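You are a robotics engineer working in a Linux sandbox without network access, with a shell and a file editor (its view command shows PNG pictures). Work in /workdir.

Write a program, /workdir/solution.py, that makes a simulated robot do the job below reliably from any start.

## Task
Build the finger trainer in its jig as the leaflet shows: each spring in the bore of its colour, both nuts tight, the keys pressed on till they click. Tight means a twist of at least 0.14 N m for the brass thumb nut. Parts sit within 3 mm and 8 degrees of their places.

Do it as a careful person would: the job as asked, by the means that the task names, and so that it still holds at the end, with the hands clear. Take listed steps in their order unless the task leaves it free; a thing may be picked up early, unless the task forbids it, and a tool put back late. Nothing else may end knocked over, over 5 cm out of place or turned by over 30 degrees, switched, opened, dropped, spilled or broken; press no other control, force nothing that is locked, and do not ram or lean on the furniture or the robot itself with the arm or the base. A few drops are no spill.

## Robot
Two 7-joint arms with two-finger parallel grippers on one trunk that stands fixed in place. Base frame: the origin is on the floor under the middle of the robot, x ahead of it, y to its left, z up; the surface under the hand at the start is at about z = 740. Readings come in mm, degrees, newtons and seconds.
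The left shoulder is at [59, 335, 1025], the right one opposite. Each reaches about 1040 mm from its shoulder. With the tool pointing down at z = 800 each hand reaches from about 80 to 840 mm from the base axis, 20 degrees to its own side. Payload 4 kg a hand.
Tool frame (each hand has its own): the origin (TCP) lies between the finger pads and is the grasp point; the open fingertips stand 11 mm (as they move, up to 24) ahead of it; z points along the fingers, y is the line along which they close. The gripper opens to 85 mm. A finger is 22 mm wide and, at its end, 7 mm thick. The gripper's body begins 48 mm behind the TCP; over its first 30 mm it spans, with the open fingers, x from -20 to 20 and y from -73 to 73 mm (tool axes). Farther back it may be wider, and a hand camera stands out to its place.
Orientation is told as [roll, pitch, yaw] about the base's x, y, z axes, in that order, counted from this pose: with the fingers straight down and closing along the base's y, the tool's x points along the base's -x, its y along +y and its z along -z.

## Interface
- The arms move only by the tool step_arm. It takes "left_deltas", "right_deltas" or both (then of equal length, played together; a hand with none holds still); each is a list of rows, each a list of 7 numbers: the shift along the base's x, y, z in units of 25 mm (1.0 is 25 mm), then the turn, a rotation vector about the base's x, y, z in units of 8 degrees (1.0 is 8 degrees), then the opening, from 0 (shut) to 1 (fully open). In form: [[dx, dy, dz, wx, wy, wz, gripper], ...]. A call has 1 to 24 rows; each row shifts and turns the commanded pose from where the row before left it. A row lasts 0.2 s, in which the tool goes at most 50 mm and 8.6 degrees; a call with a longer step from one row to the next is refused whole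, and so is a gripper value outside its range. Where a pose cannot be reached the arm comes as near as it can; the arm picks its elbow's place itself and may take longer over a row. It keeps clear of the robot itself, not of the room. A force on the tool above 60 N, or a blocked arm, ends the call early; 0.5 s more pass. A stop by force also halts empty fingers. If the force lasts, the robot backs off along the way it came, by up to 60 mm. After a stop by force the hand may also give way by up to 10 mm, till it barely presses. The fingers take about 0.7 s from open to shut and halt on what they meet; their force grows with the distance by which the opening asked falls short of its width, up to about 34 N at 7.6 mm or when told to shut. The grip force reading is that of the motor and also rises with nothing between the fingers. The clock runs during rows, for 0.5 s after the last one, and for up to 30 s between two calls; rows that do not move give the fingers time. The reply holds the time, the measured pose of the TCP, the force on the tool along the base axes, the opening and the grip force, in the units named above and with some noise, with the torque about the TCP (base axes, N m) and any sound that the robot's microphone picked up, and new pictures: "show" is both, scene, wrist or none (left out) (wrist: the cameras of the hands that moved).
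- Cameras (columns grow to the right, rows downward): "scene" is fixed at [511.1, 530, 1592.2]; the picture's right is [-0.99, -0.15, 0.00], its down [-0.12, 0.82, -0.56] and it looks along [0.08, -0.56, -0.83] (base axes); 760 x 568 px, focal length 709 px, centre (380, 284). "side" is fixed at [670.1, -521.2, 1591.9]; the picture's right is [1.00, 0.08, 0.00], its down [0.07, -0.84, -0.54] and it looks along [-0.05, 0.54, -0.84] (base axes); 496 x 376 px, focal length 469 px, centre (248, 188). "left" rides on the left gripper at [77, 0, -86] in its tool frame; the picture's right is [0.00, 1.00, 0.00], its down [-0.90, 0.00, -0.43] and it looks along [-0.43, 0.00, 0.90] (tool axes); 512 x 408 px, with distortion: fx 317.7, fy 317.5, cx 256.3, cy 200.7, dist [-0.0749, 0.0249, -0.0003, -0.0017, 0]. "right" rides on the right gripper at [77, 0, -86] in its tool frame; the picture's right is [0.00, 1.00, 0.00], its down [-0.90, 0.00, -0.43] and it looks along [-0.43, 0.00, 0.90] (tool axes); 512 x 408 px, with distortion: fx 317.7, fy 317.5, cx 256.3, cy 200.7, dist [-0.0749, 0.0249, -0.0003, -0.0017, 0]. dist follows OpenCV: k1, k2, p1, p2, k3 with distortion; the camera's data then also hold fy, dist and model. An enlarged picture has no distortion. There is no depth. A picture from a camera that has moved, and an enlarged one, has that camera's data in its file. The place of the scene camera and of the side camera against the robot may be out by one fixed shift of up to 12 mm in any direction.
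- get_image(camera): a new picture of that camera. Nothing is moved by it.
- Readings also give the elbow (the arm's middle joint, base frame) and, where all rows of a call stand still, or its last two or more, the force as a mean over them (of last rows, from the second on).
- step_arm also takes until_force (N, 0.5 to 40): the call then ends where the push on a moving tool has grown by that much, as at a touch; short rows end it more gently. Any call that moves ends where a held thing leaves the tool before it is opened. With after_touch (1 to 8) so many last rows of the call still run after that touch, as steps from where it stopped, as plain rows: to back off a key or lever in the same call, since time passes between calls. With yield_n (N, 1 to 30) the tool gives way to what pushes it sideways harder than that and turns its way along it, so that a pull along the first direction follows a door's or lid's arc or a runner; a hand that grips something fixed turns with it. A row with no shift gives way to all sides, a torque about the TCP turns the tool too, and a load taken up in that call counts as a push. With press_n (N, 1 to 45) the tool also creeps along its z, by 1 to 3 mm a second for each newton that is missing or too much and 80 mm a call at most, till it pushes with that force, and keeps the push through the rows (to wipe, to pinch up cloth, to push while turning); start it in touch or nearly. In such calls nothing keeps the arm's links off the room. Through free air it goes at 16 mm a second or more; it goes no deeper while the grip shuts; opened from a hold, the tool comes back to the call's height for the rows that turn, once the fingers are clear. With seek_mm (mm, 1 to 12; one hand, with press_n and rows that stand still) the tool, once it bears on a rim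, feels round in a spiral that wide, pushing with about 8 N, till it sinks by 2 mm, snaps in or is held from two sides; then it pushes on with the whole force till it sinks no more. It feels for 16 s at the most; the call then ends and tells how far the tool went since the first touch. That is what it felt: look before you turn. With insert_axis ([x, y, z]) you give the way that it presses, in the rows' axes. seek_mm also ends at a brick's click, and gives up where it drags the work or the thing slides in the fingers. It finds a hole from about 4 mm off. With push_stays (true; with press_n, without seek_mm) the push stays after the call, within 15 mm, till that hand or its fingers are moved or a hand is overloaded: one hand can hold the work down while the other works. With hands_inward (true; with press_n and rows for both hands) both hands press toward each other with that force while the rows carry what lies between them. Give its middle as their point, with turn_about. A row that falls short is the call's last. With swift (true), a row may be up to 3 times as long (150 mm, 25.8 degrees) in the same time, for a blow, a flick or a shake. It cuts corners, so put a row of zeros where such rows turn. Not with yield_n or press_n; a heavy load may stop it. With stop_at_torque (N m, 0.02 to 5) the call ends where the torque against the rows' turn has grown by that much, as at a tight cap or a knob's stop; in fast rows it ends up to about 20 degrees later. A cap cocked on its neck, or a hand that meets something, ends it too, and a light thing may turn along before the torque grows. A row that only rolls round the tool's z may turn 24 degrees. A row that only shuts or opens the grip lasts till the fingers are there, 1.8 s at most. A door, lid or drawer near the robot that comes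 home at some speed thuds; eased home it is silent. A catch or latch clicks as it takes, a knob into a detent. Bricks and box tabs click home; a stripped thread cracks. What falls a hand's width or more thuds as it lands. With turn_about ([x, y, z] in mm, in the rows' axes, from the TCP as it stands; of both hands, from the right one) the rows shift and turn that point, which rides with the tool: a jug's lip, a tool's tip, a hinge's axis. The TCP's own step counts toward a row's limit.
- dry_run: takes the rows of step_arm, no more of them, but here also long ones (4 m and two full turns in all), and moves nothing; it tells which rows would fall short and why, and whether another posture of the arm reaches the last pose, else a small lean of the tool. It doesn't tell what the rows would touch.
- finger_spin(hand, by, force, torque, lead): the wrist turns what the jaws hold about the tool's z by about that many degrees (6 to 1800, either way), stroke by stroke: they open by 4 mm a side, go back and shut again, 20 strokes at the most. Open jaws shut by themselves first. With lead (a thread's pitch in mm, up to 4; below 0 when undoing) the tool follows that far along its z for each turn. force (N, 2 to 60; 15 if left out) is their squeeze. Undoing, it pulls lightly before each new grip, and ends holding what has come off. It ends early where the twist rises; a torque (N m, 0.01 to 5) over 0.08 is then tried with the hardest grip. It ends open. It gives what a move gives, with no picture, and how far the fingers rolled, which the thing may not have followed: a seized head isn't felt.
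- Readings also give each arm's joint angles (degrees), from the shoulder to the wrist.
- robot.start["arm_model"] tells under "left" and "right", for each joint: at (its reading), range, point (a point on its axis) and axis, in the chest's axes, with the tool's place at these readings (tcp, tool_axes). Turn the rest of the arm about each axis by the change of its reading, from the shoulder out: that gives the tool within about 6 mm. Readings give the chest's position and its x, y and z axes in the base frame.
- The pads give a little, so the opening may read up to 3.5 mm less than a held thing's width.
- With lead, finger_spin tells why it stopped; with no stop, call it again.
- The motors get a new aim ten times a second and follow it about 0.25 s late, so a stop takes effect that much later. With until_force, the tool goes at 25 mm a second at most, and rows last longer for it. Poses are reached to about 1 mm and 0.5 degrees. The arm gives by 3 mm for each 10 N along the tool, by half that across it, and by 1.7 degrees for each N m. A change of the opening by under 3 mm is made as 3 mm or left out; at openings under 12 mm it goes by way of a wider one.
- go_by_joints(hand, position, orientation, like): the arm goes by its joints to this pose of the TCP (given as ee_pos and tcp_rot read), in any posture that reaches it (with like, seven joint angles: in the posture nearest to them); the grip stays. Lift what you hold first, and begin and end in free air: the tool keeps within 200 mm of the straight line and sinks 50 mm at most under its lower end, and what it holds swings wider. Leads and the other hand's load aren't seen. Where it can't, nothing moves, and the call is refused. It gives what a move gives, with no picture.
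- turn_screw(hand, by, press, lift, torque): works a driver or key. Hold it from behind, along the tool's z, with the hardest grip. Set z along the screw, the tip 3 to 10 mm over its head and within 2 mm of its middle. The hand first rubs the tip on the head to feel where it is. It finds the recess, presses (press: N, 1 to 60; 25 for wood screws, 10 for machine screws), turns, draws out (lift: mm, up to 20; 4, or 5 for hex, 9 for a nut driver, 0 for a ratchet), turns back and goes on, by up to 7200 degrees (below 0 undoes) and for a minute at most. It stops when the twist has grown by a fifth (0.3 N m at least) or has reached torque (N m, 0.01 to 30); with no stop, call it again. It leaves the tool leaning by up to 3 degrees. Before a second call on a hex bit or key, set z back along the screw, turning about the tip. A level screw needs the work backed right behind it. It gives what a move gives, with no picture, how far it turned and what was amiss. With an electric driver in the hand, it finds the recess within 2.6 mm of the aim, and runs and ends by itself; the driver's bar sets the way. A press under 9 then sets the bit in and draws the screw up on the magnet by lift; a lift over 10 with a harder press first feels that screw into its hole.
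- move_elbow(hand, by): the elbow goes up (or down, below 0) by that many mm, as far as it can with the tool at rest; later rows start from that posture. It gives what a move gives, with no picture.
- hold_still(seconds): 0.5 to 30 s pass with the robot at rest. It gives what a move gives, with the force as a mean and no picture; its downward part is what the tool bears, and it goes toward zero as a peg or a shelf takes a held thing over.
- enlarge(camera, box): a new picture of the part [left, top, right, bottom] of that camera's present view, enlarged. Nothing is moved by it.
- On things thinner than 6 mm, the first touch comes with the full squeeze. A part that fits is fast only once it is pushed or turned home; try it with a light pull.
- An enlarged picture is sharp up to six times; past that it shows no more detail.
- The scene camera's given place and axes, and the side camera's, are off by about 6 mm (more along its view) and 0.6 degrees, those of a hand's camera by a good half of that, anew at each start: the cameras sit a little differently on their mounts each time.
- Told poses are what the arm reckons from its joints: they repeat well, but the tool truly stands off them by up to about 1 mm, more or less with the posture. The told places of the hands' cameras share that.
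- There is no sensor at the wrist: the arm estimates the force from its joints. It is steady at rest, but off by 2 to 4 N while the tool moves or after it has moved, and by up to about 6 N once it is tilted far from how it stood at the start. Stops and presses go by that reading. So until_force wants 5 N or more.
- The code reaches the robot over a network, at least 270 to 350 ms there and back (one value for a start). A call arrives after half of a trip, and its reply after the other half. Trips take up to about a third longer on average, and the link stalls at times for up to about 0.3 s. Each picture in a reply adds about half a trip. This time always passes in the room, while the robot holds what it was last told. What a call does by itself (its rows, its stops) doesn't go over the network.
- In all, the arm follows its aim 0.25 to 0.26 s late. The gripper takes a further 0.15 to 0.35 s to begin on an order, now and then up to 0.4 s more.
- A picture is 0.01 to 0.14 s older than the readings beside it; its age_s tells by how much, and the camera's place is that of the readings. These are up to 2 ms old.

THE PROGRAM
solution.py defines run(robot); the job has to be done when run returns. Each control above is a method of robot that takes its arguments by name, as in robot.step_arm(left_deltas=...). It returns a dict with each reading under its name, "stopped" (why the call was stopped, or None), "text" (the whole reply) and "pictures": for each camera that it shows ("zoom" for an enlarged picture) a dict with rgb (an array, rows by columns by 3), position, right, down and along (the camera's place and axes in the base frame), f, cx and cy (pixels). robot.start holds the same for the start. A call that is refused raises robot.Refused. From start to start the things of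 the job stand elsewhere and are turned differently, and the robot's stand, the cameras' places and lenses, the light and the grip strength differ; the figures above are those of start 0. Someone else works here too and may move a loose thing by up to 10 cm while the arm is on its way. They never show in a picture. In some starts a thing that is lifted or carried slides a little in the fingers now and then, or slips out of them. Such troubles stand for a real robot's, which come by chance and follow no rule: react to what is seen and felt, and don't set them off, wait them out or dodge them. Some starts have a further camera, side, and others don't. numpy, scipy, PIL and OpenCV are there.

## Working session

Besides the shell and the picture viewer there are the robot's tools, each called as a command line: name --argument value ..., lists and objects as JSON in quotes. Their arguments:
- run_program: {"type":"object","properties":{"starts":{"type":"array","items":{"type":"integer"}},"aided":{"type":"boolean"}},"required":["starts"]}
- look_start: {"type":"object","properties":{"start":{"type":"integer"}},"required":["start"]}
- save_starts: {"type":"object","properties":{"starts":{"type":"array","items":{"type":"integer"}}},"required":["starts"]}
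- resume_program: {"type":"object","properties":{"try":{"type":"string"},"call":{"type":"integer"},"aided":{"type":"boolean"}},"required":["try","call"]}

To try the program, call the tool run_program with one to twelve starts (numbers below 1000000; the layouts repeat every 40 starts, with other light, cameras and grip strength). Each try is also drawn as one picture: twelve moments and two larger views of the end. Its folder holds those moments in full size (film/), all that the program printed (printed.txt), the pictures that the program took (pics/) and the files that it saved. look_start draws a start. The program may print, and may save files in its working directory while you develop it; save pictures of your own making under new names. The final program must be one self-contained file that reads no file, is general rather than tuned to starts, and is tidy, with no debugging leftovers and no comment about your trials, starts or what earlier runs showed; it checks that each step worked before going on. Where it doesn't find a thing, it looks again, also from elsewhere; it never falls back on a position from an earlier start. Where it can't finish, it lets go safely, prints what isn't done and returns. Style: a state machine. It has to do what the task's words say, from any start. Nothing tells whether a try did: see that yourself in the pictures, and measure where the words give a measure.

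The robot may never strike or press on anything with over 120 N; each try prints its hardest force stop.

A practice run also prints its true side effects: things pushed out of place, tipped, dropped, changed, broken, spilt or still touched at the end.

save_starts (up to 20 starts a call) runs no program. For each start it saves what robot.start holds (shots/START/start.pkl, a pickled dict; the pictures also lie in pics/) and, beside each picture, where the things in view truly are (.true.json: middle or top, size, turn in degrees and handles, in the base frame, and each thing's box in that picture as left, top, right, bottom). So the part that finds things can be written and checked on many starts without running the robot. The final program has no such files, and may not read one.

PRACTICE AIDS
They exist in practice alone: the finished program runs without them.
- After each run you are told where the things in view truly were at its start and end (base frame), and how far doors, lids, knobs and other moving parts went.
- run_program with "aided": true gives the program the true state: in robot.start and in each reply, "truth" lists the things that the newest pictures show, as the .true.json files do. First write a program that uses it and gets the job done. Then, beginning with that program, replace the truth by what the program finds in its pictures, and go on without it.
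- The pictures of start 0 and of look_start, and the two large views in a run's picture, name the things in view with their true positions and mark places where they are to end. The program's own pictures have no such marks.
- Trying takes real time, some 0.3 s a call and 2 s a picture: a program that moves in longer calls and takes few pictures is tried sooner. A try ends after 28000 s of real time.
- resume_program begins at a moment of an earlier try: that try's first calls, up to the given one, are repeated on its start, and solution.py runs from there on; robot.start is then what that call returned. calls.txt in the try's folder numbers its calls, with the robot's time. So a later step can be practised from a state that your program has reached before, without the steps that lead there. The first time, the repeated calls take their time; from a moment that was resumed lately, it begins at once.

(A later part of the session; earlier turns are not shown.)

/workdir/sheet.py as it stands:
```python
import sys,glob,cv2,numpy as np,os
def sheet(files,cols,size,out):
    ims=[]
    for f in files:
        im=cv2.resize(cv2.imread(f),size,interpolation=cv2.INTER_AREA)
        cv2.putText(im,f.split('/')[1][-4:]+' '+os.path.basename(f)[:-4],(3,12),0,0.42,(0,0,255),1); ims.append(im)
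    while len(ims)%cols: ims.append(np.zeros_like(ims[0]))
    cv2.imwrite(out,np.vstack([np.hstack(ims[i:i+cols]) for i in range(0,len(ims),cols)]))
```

View /workdir/view/s5257.png

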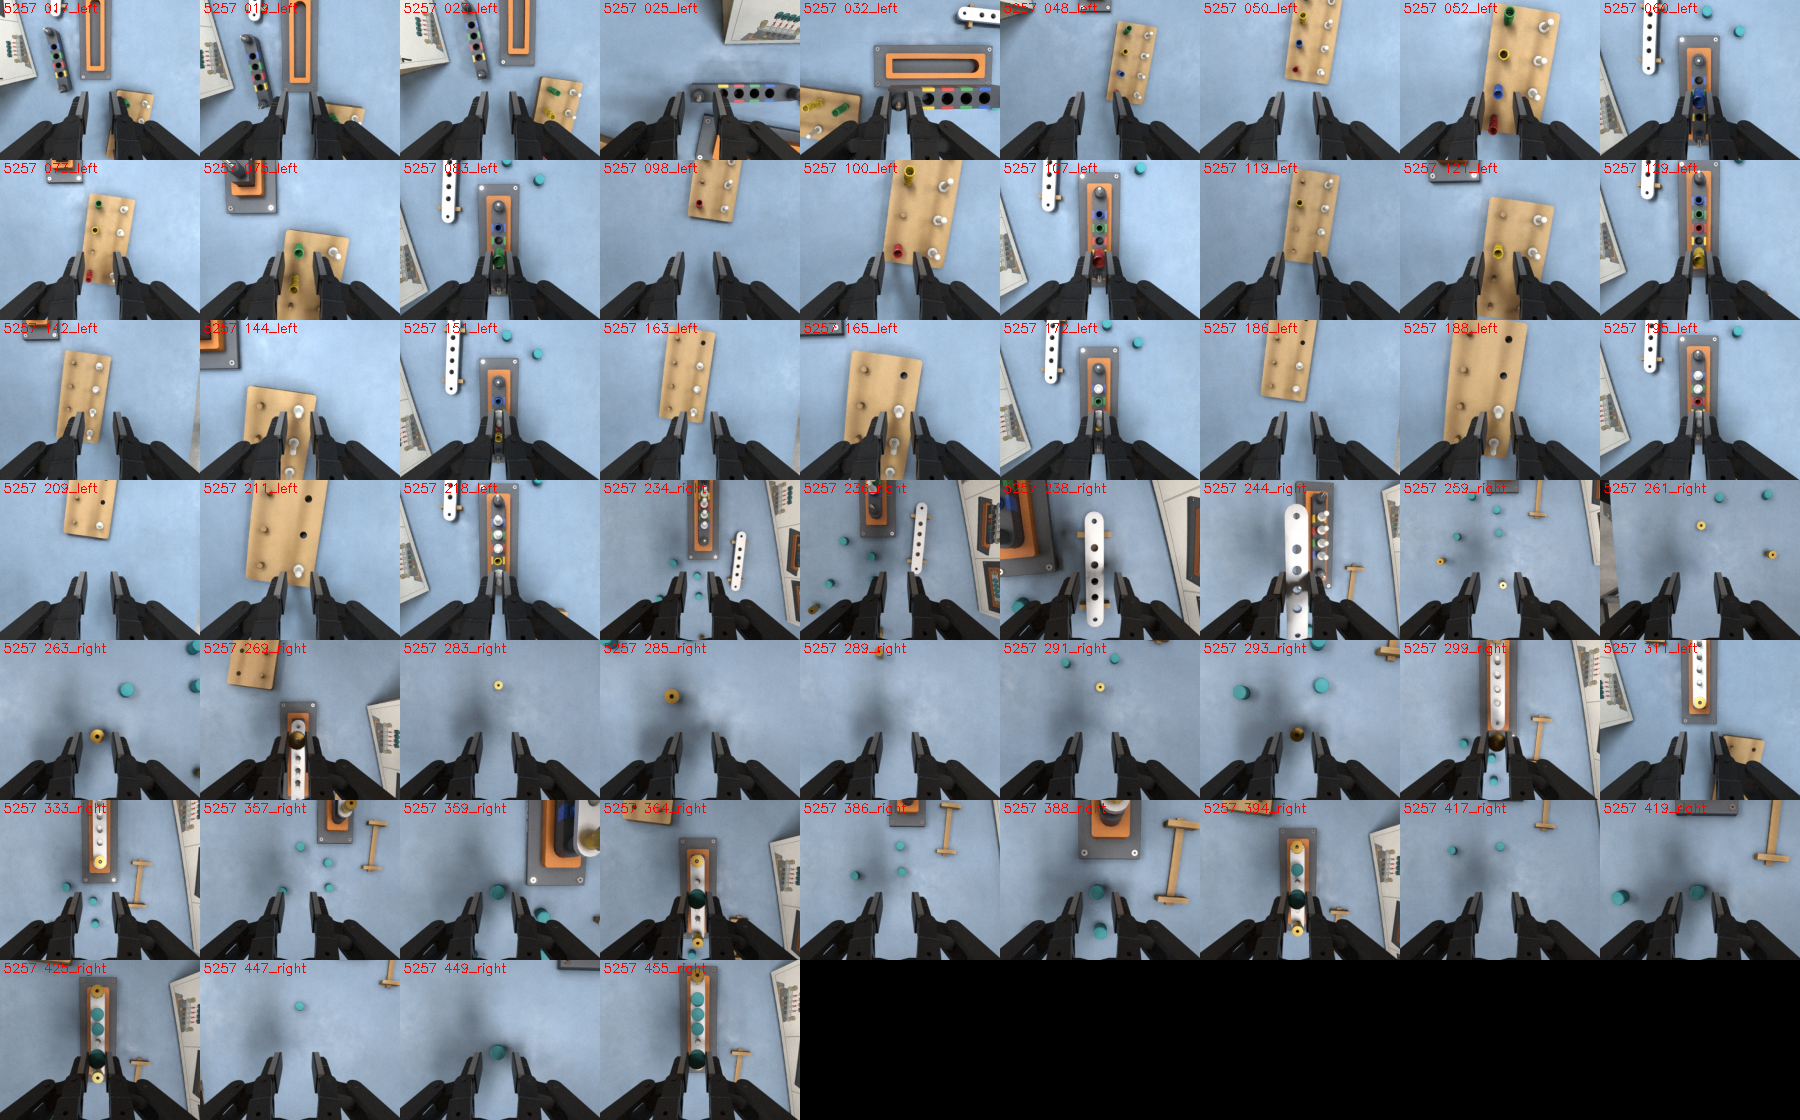

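```bash
cd /workdir && ls runs/062_start5425/pics | sed -n '/^44[0-9]/,/^46[0-9]/p' | tr '\n' ' '; ls runs/062_start5425/pics | grep -E '^(44|45|46)[0-9].*png' | tr '\n' ' '; python3 -c "
import glob
from sheet import sheet
fs=sorted(f for f in glob.glob('runs/062_start5425/pics/*.png') if 441<=int(f.split('/')[-1][:3])<=468)
sheet(fs,6,(300,240),'view/s5425_lastkey.png')
"
```

```text
441_right.json 441_right.png 442_zoom.json 442_zoom.png 443_right.json 443_right.png 444_zoom.json 444_zoom.png 452_right.json 452_right.png 454_right.json 454_right.png 455_zoom.json 455_zoom.png 457_right.json 457_right.png 458_zoom.json 458_zoom.png 460_right.json 441_right.png 442_zoom.png 443_right.png 444_zoom.png 452_right.png 454_right.png 455_zoom.png 457_right.png 458_zoom.png 460_right.png 461_zoom.png 462_right.png 463_zoom.png 468_right.png 469_zoom.png 
```

```bash
cd /workdir && ls runs/062_start5425 runs/062_start5425/film; ls runs/062_start5425/pics | grep -E '^4(4|5)[0-9]' | tr '\n' ' '; grep -n "def pick\|def grasp\|def take\|def lift\|def fetch\|class Lost\|class Slip\|class .*Exception" solution.py
```

```text
runs/062_start5425:
calls.txt
film
film.png
pics
printed.txt
solution.py

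runs/062_start5425/film:
00_0s.png
01_39s.png
02_65s.png
03_100s.png
04_144s.png
05_181s.png
06_252s.png
07_312s.png
08_490s.png
09_834s.png
10_926s.png
11_1034s.png
441_right.json 441_right.png 442_zoom.json 442_zoom.png 443_right.json 443_right.png 444_zoom.json 444_zoom.png 452_right.json 452_right.png 454_right.json 454_right.png 455_zoom.json 455_zoom.png 457_right.json 457_right.png 458_zoom.json 458_zoom.png 1435:    def grasp(self):
1875:    def grasp_failed(self):
1995:    def pick(self):
```

View /workdir/view/s5425_lastkey.png

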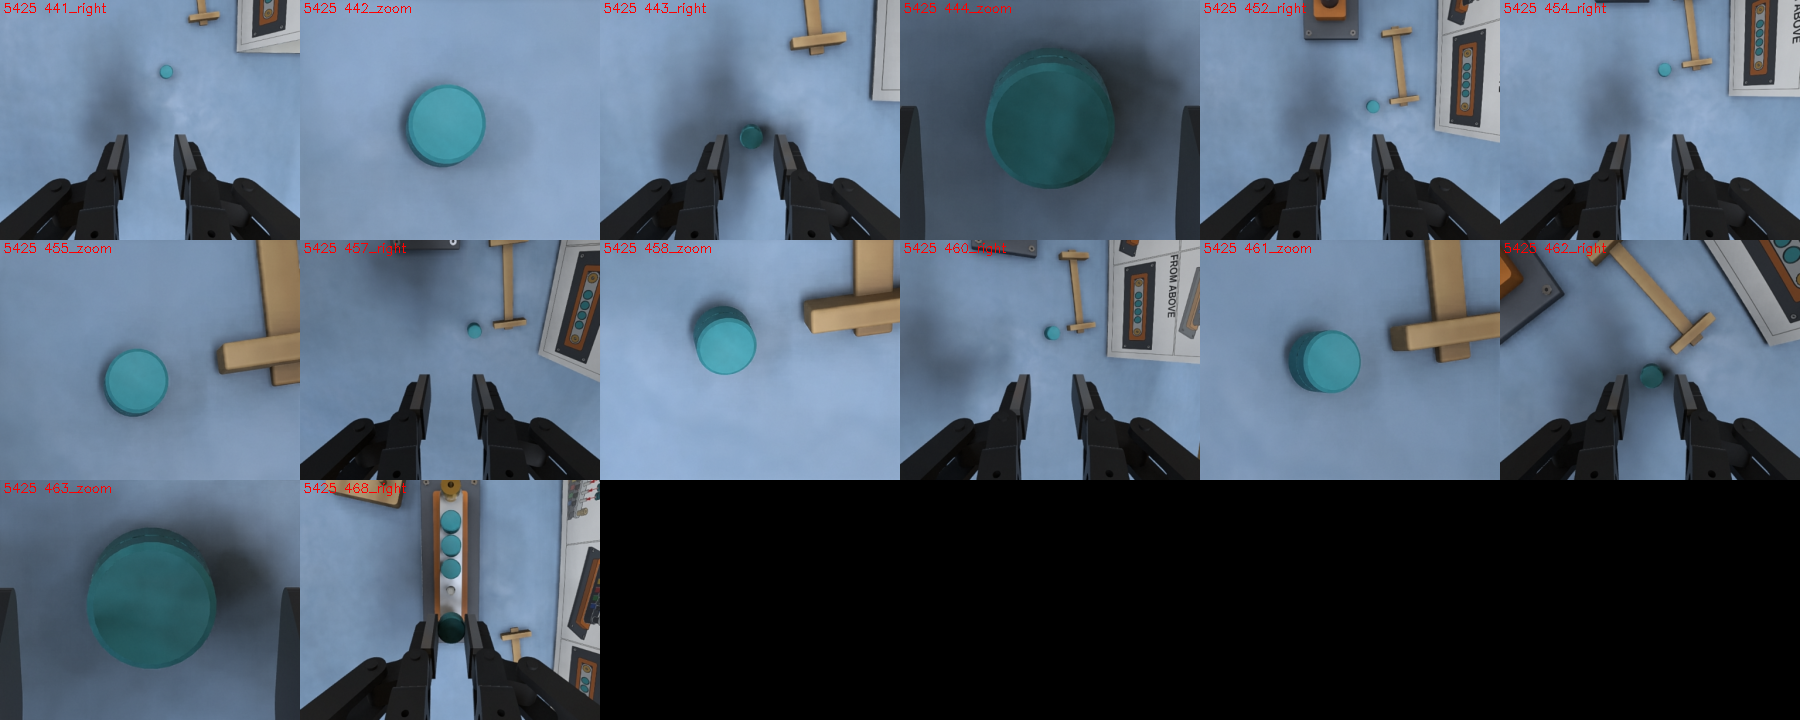

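```bash
cd /workdir && python3 -c "
import glob
from sheet import sheet
for s in ('5087','5215','5340'):
    fs=sorted(f for f in glob.glob(f'runs/062_start{s}/pics/*.png') if ('_left' in f or '_right' in f))
    sheet(fs[2:],9,(200,160),f'view/s{s}.png')
"; cmp solution.py runs/062_start5425/solution.py && echo "solution.py is the version that ran"
```

```text
solution.py is the version that ran
```

View /workdir/view/s5087.png

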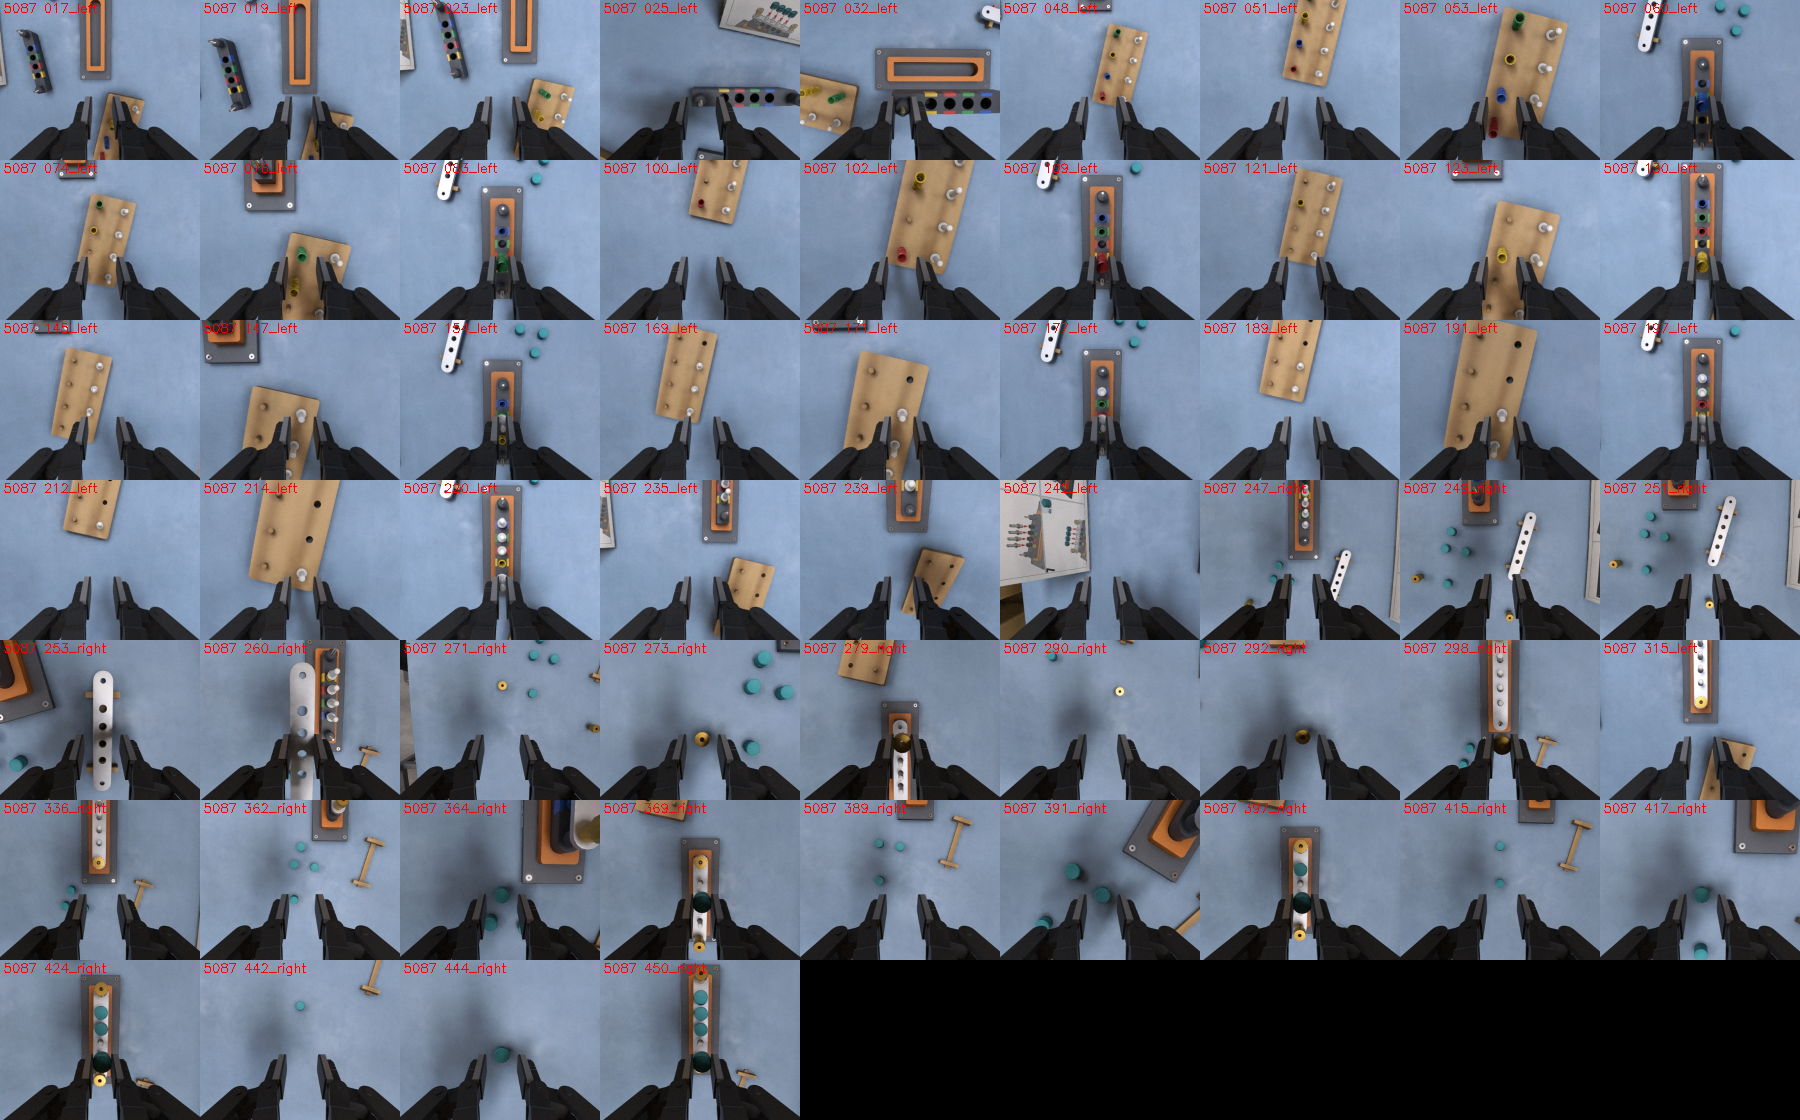

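View /workdir/view/s5215.png

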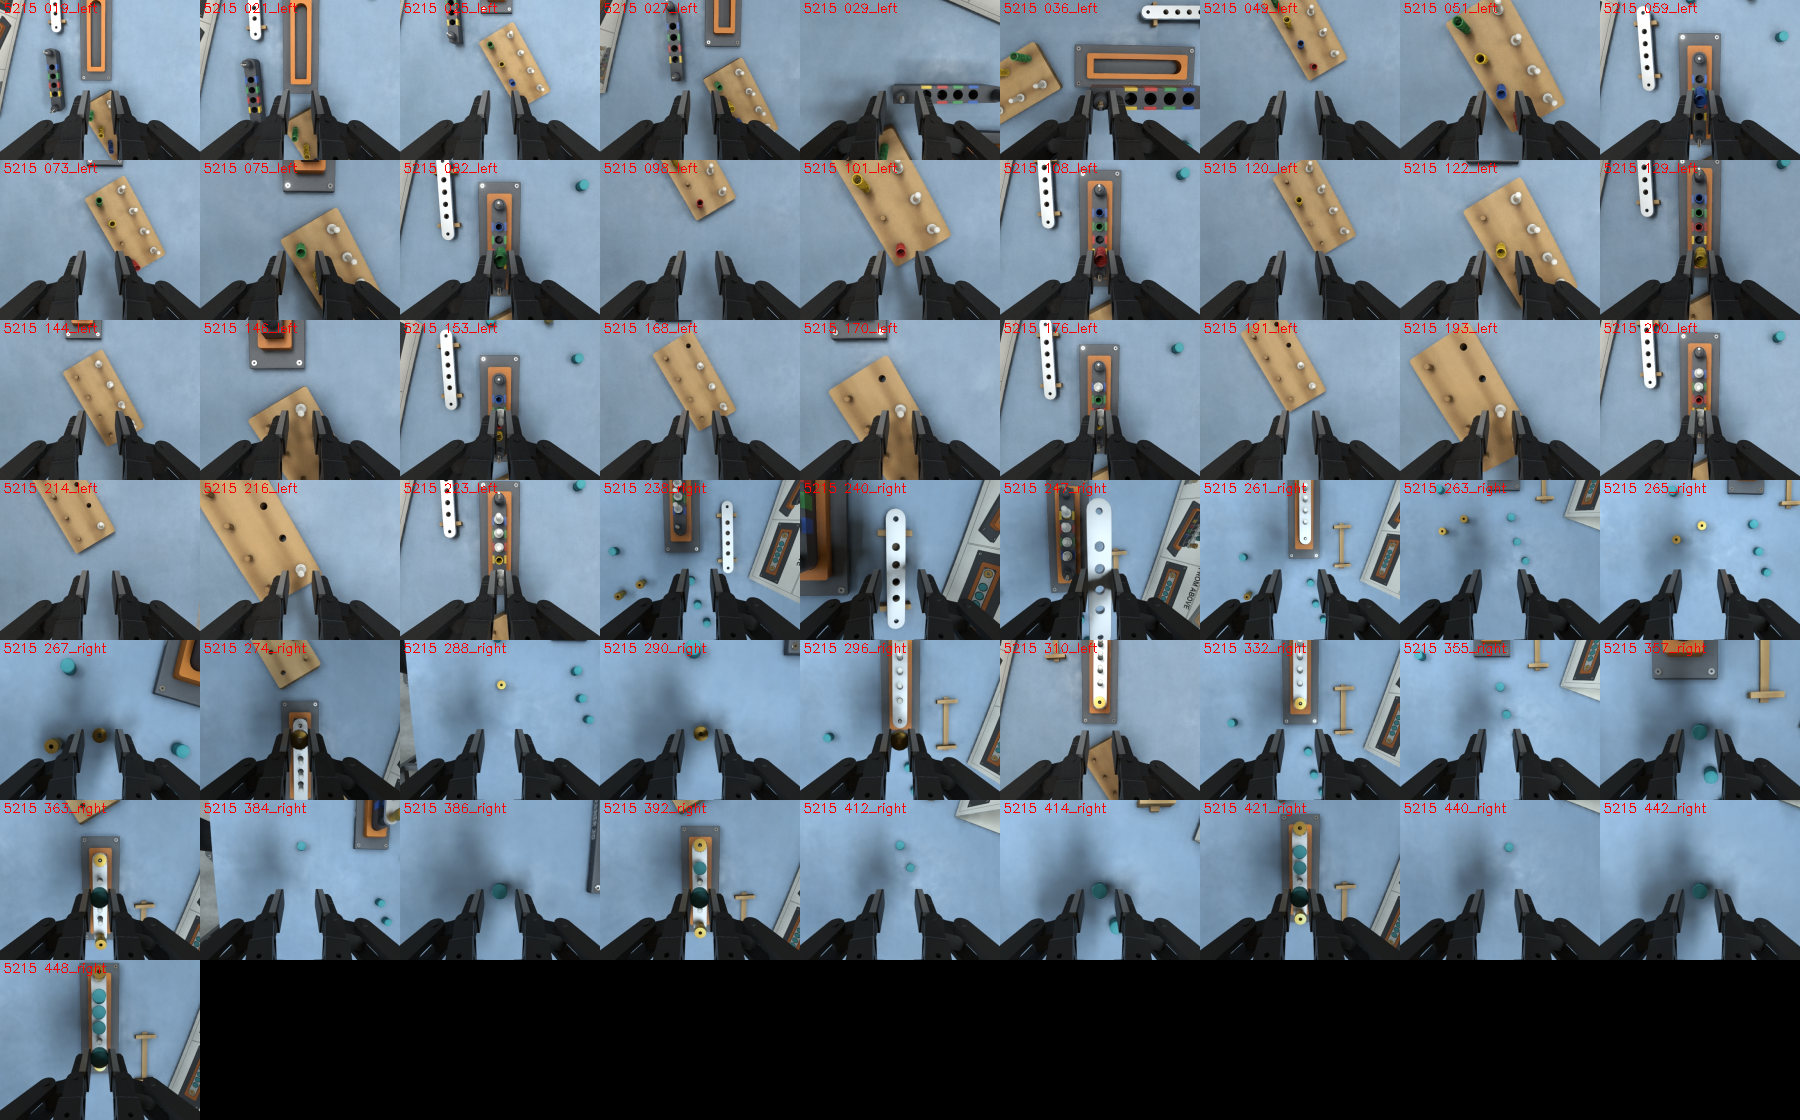

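View /workdir/view/s5340.png

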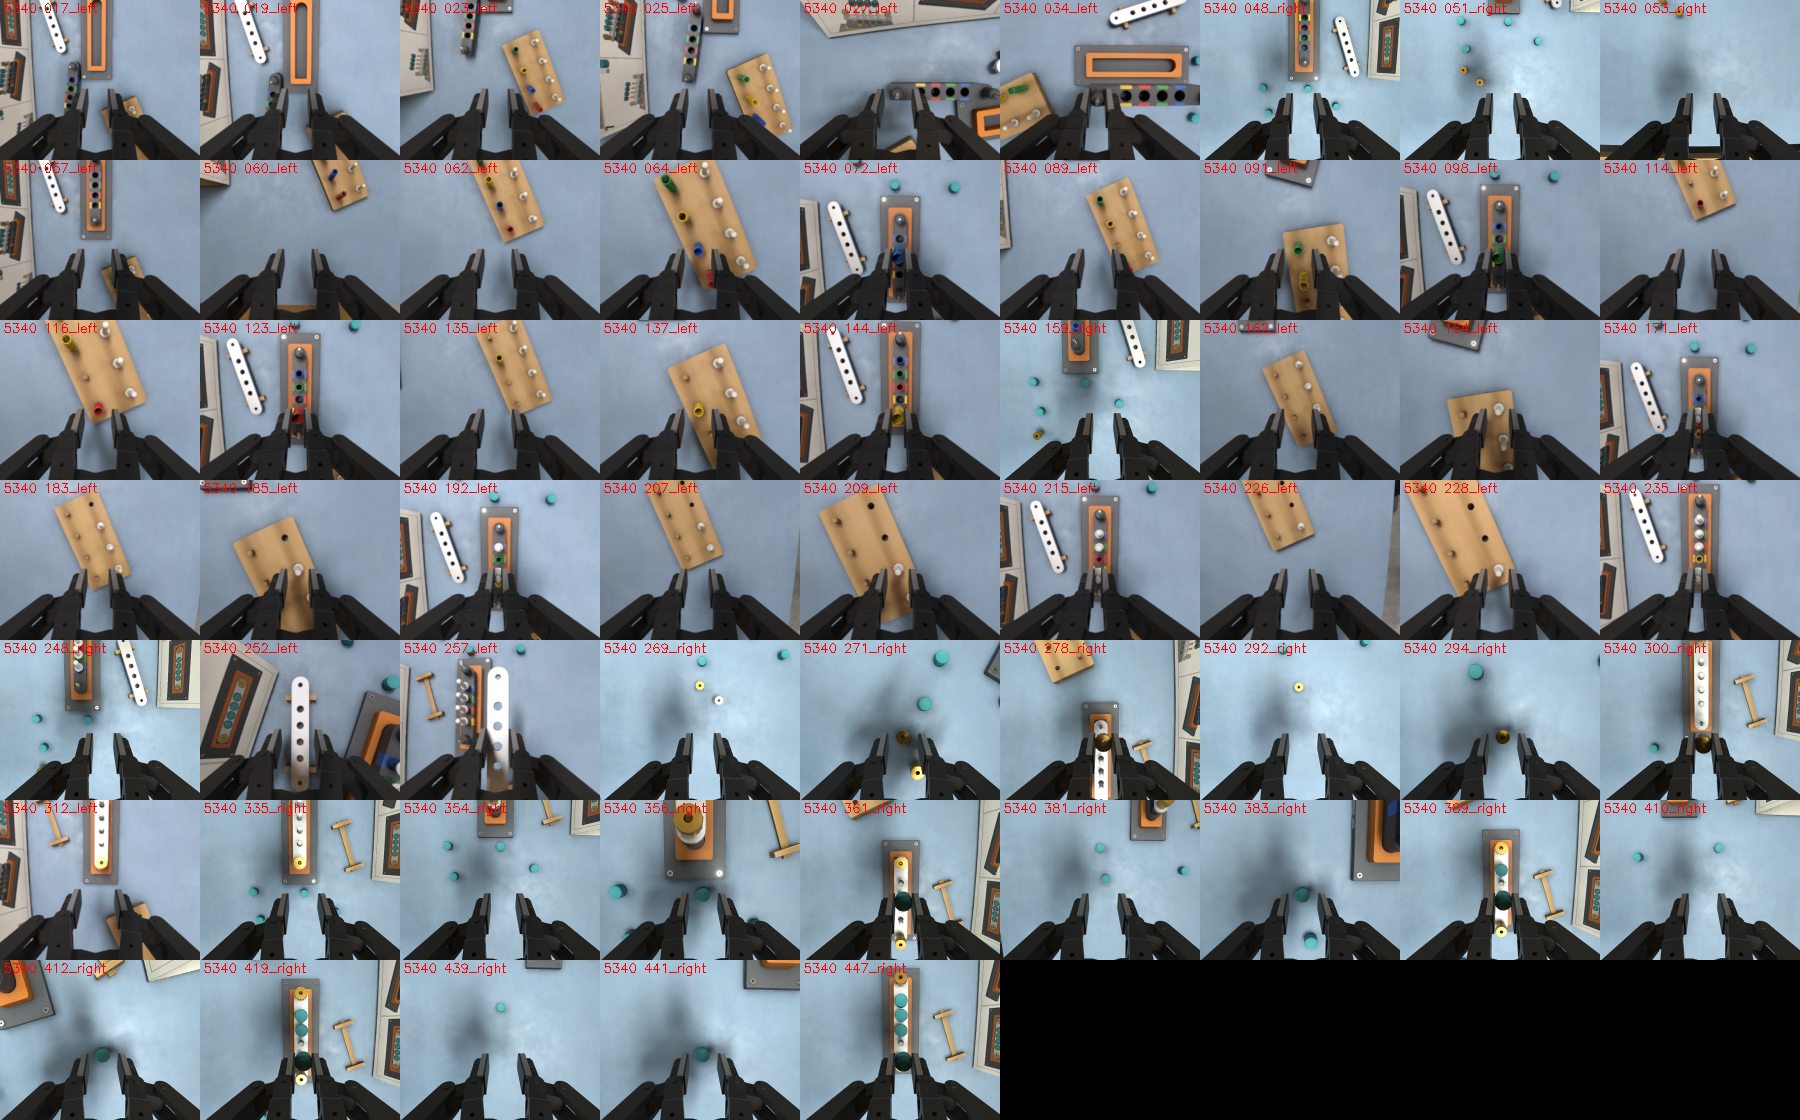

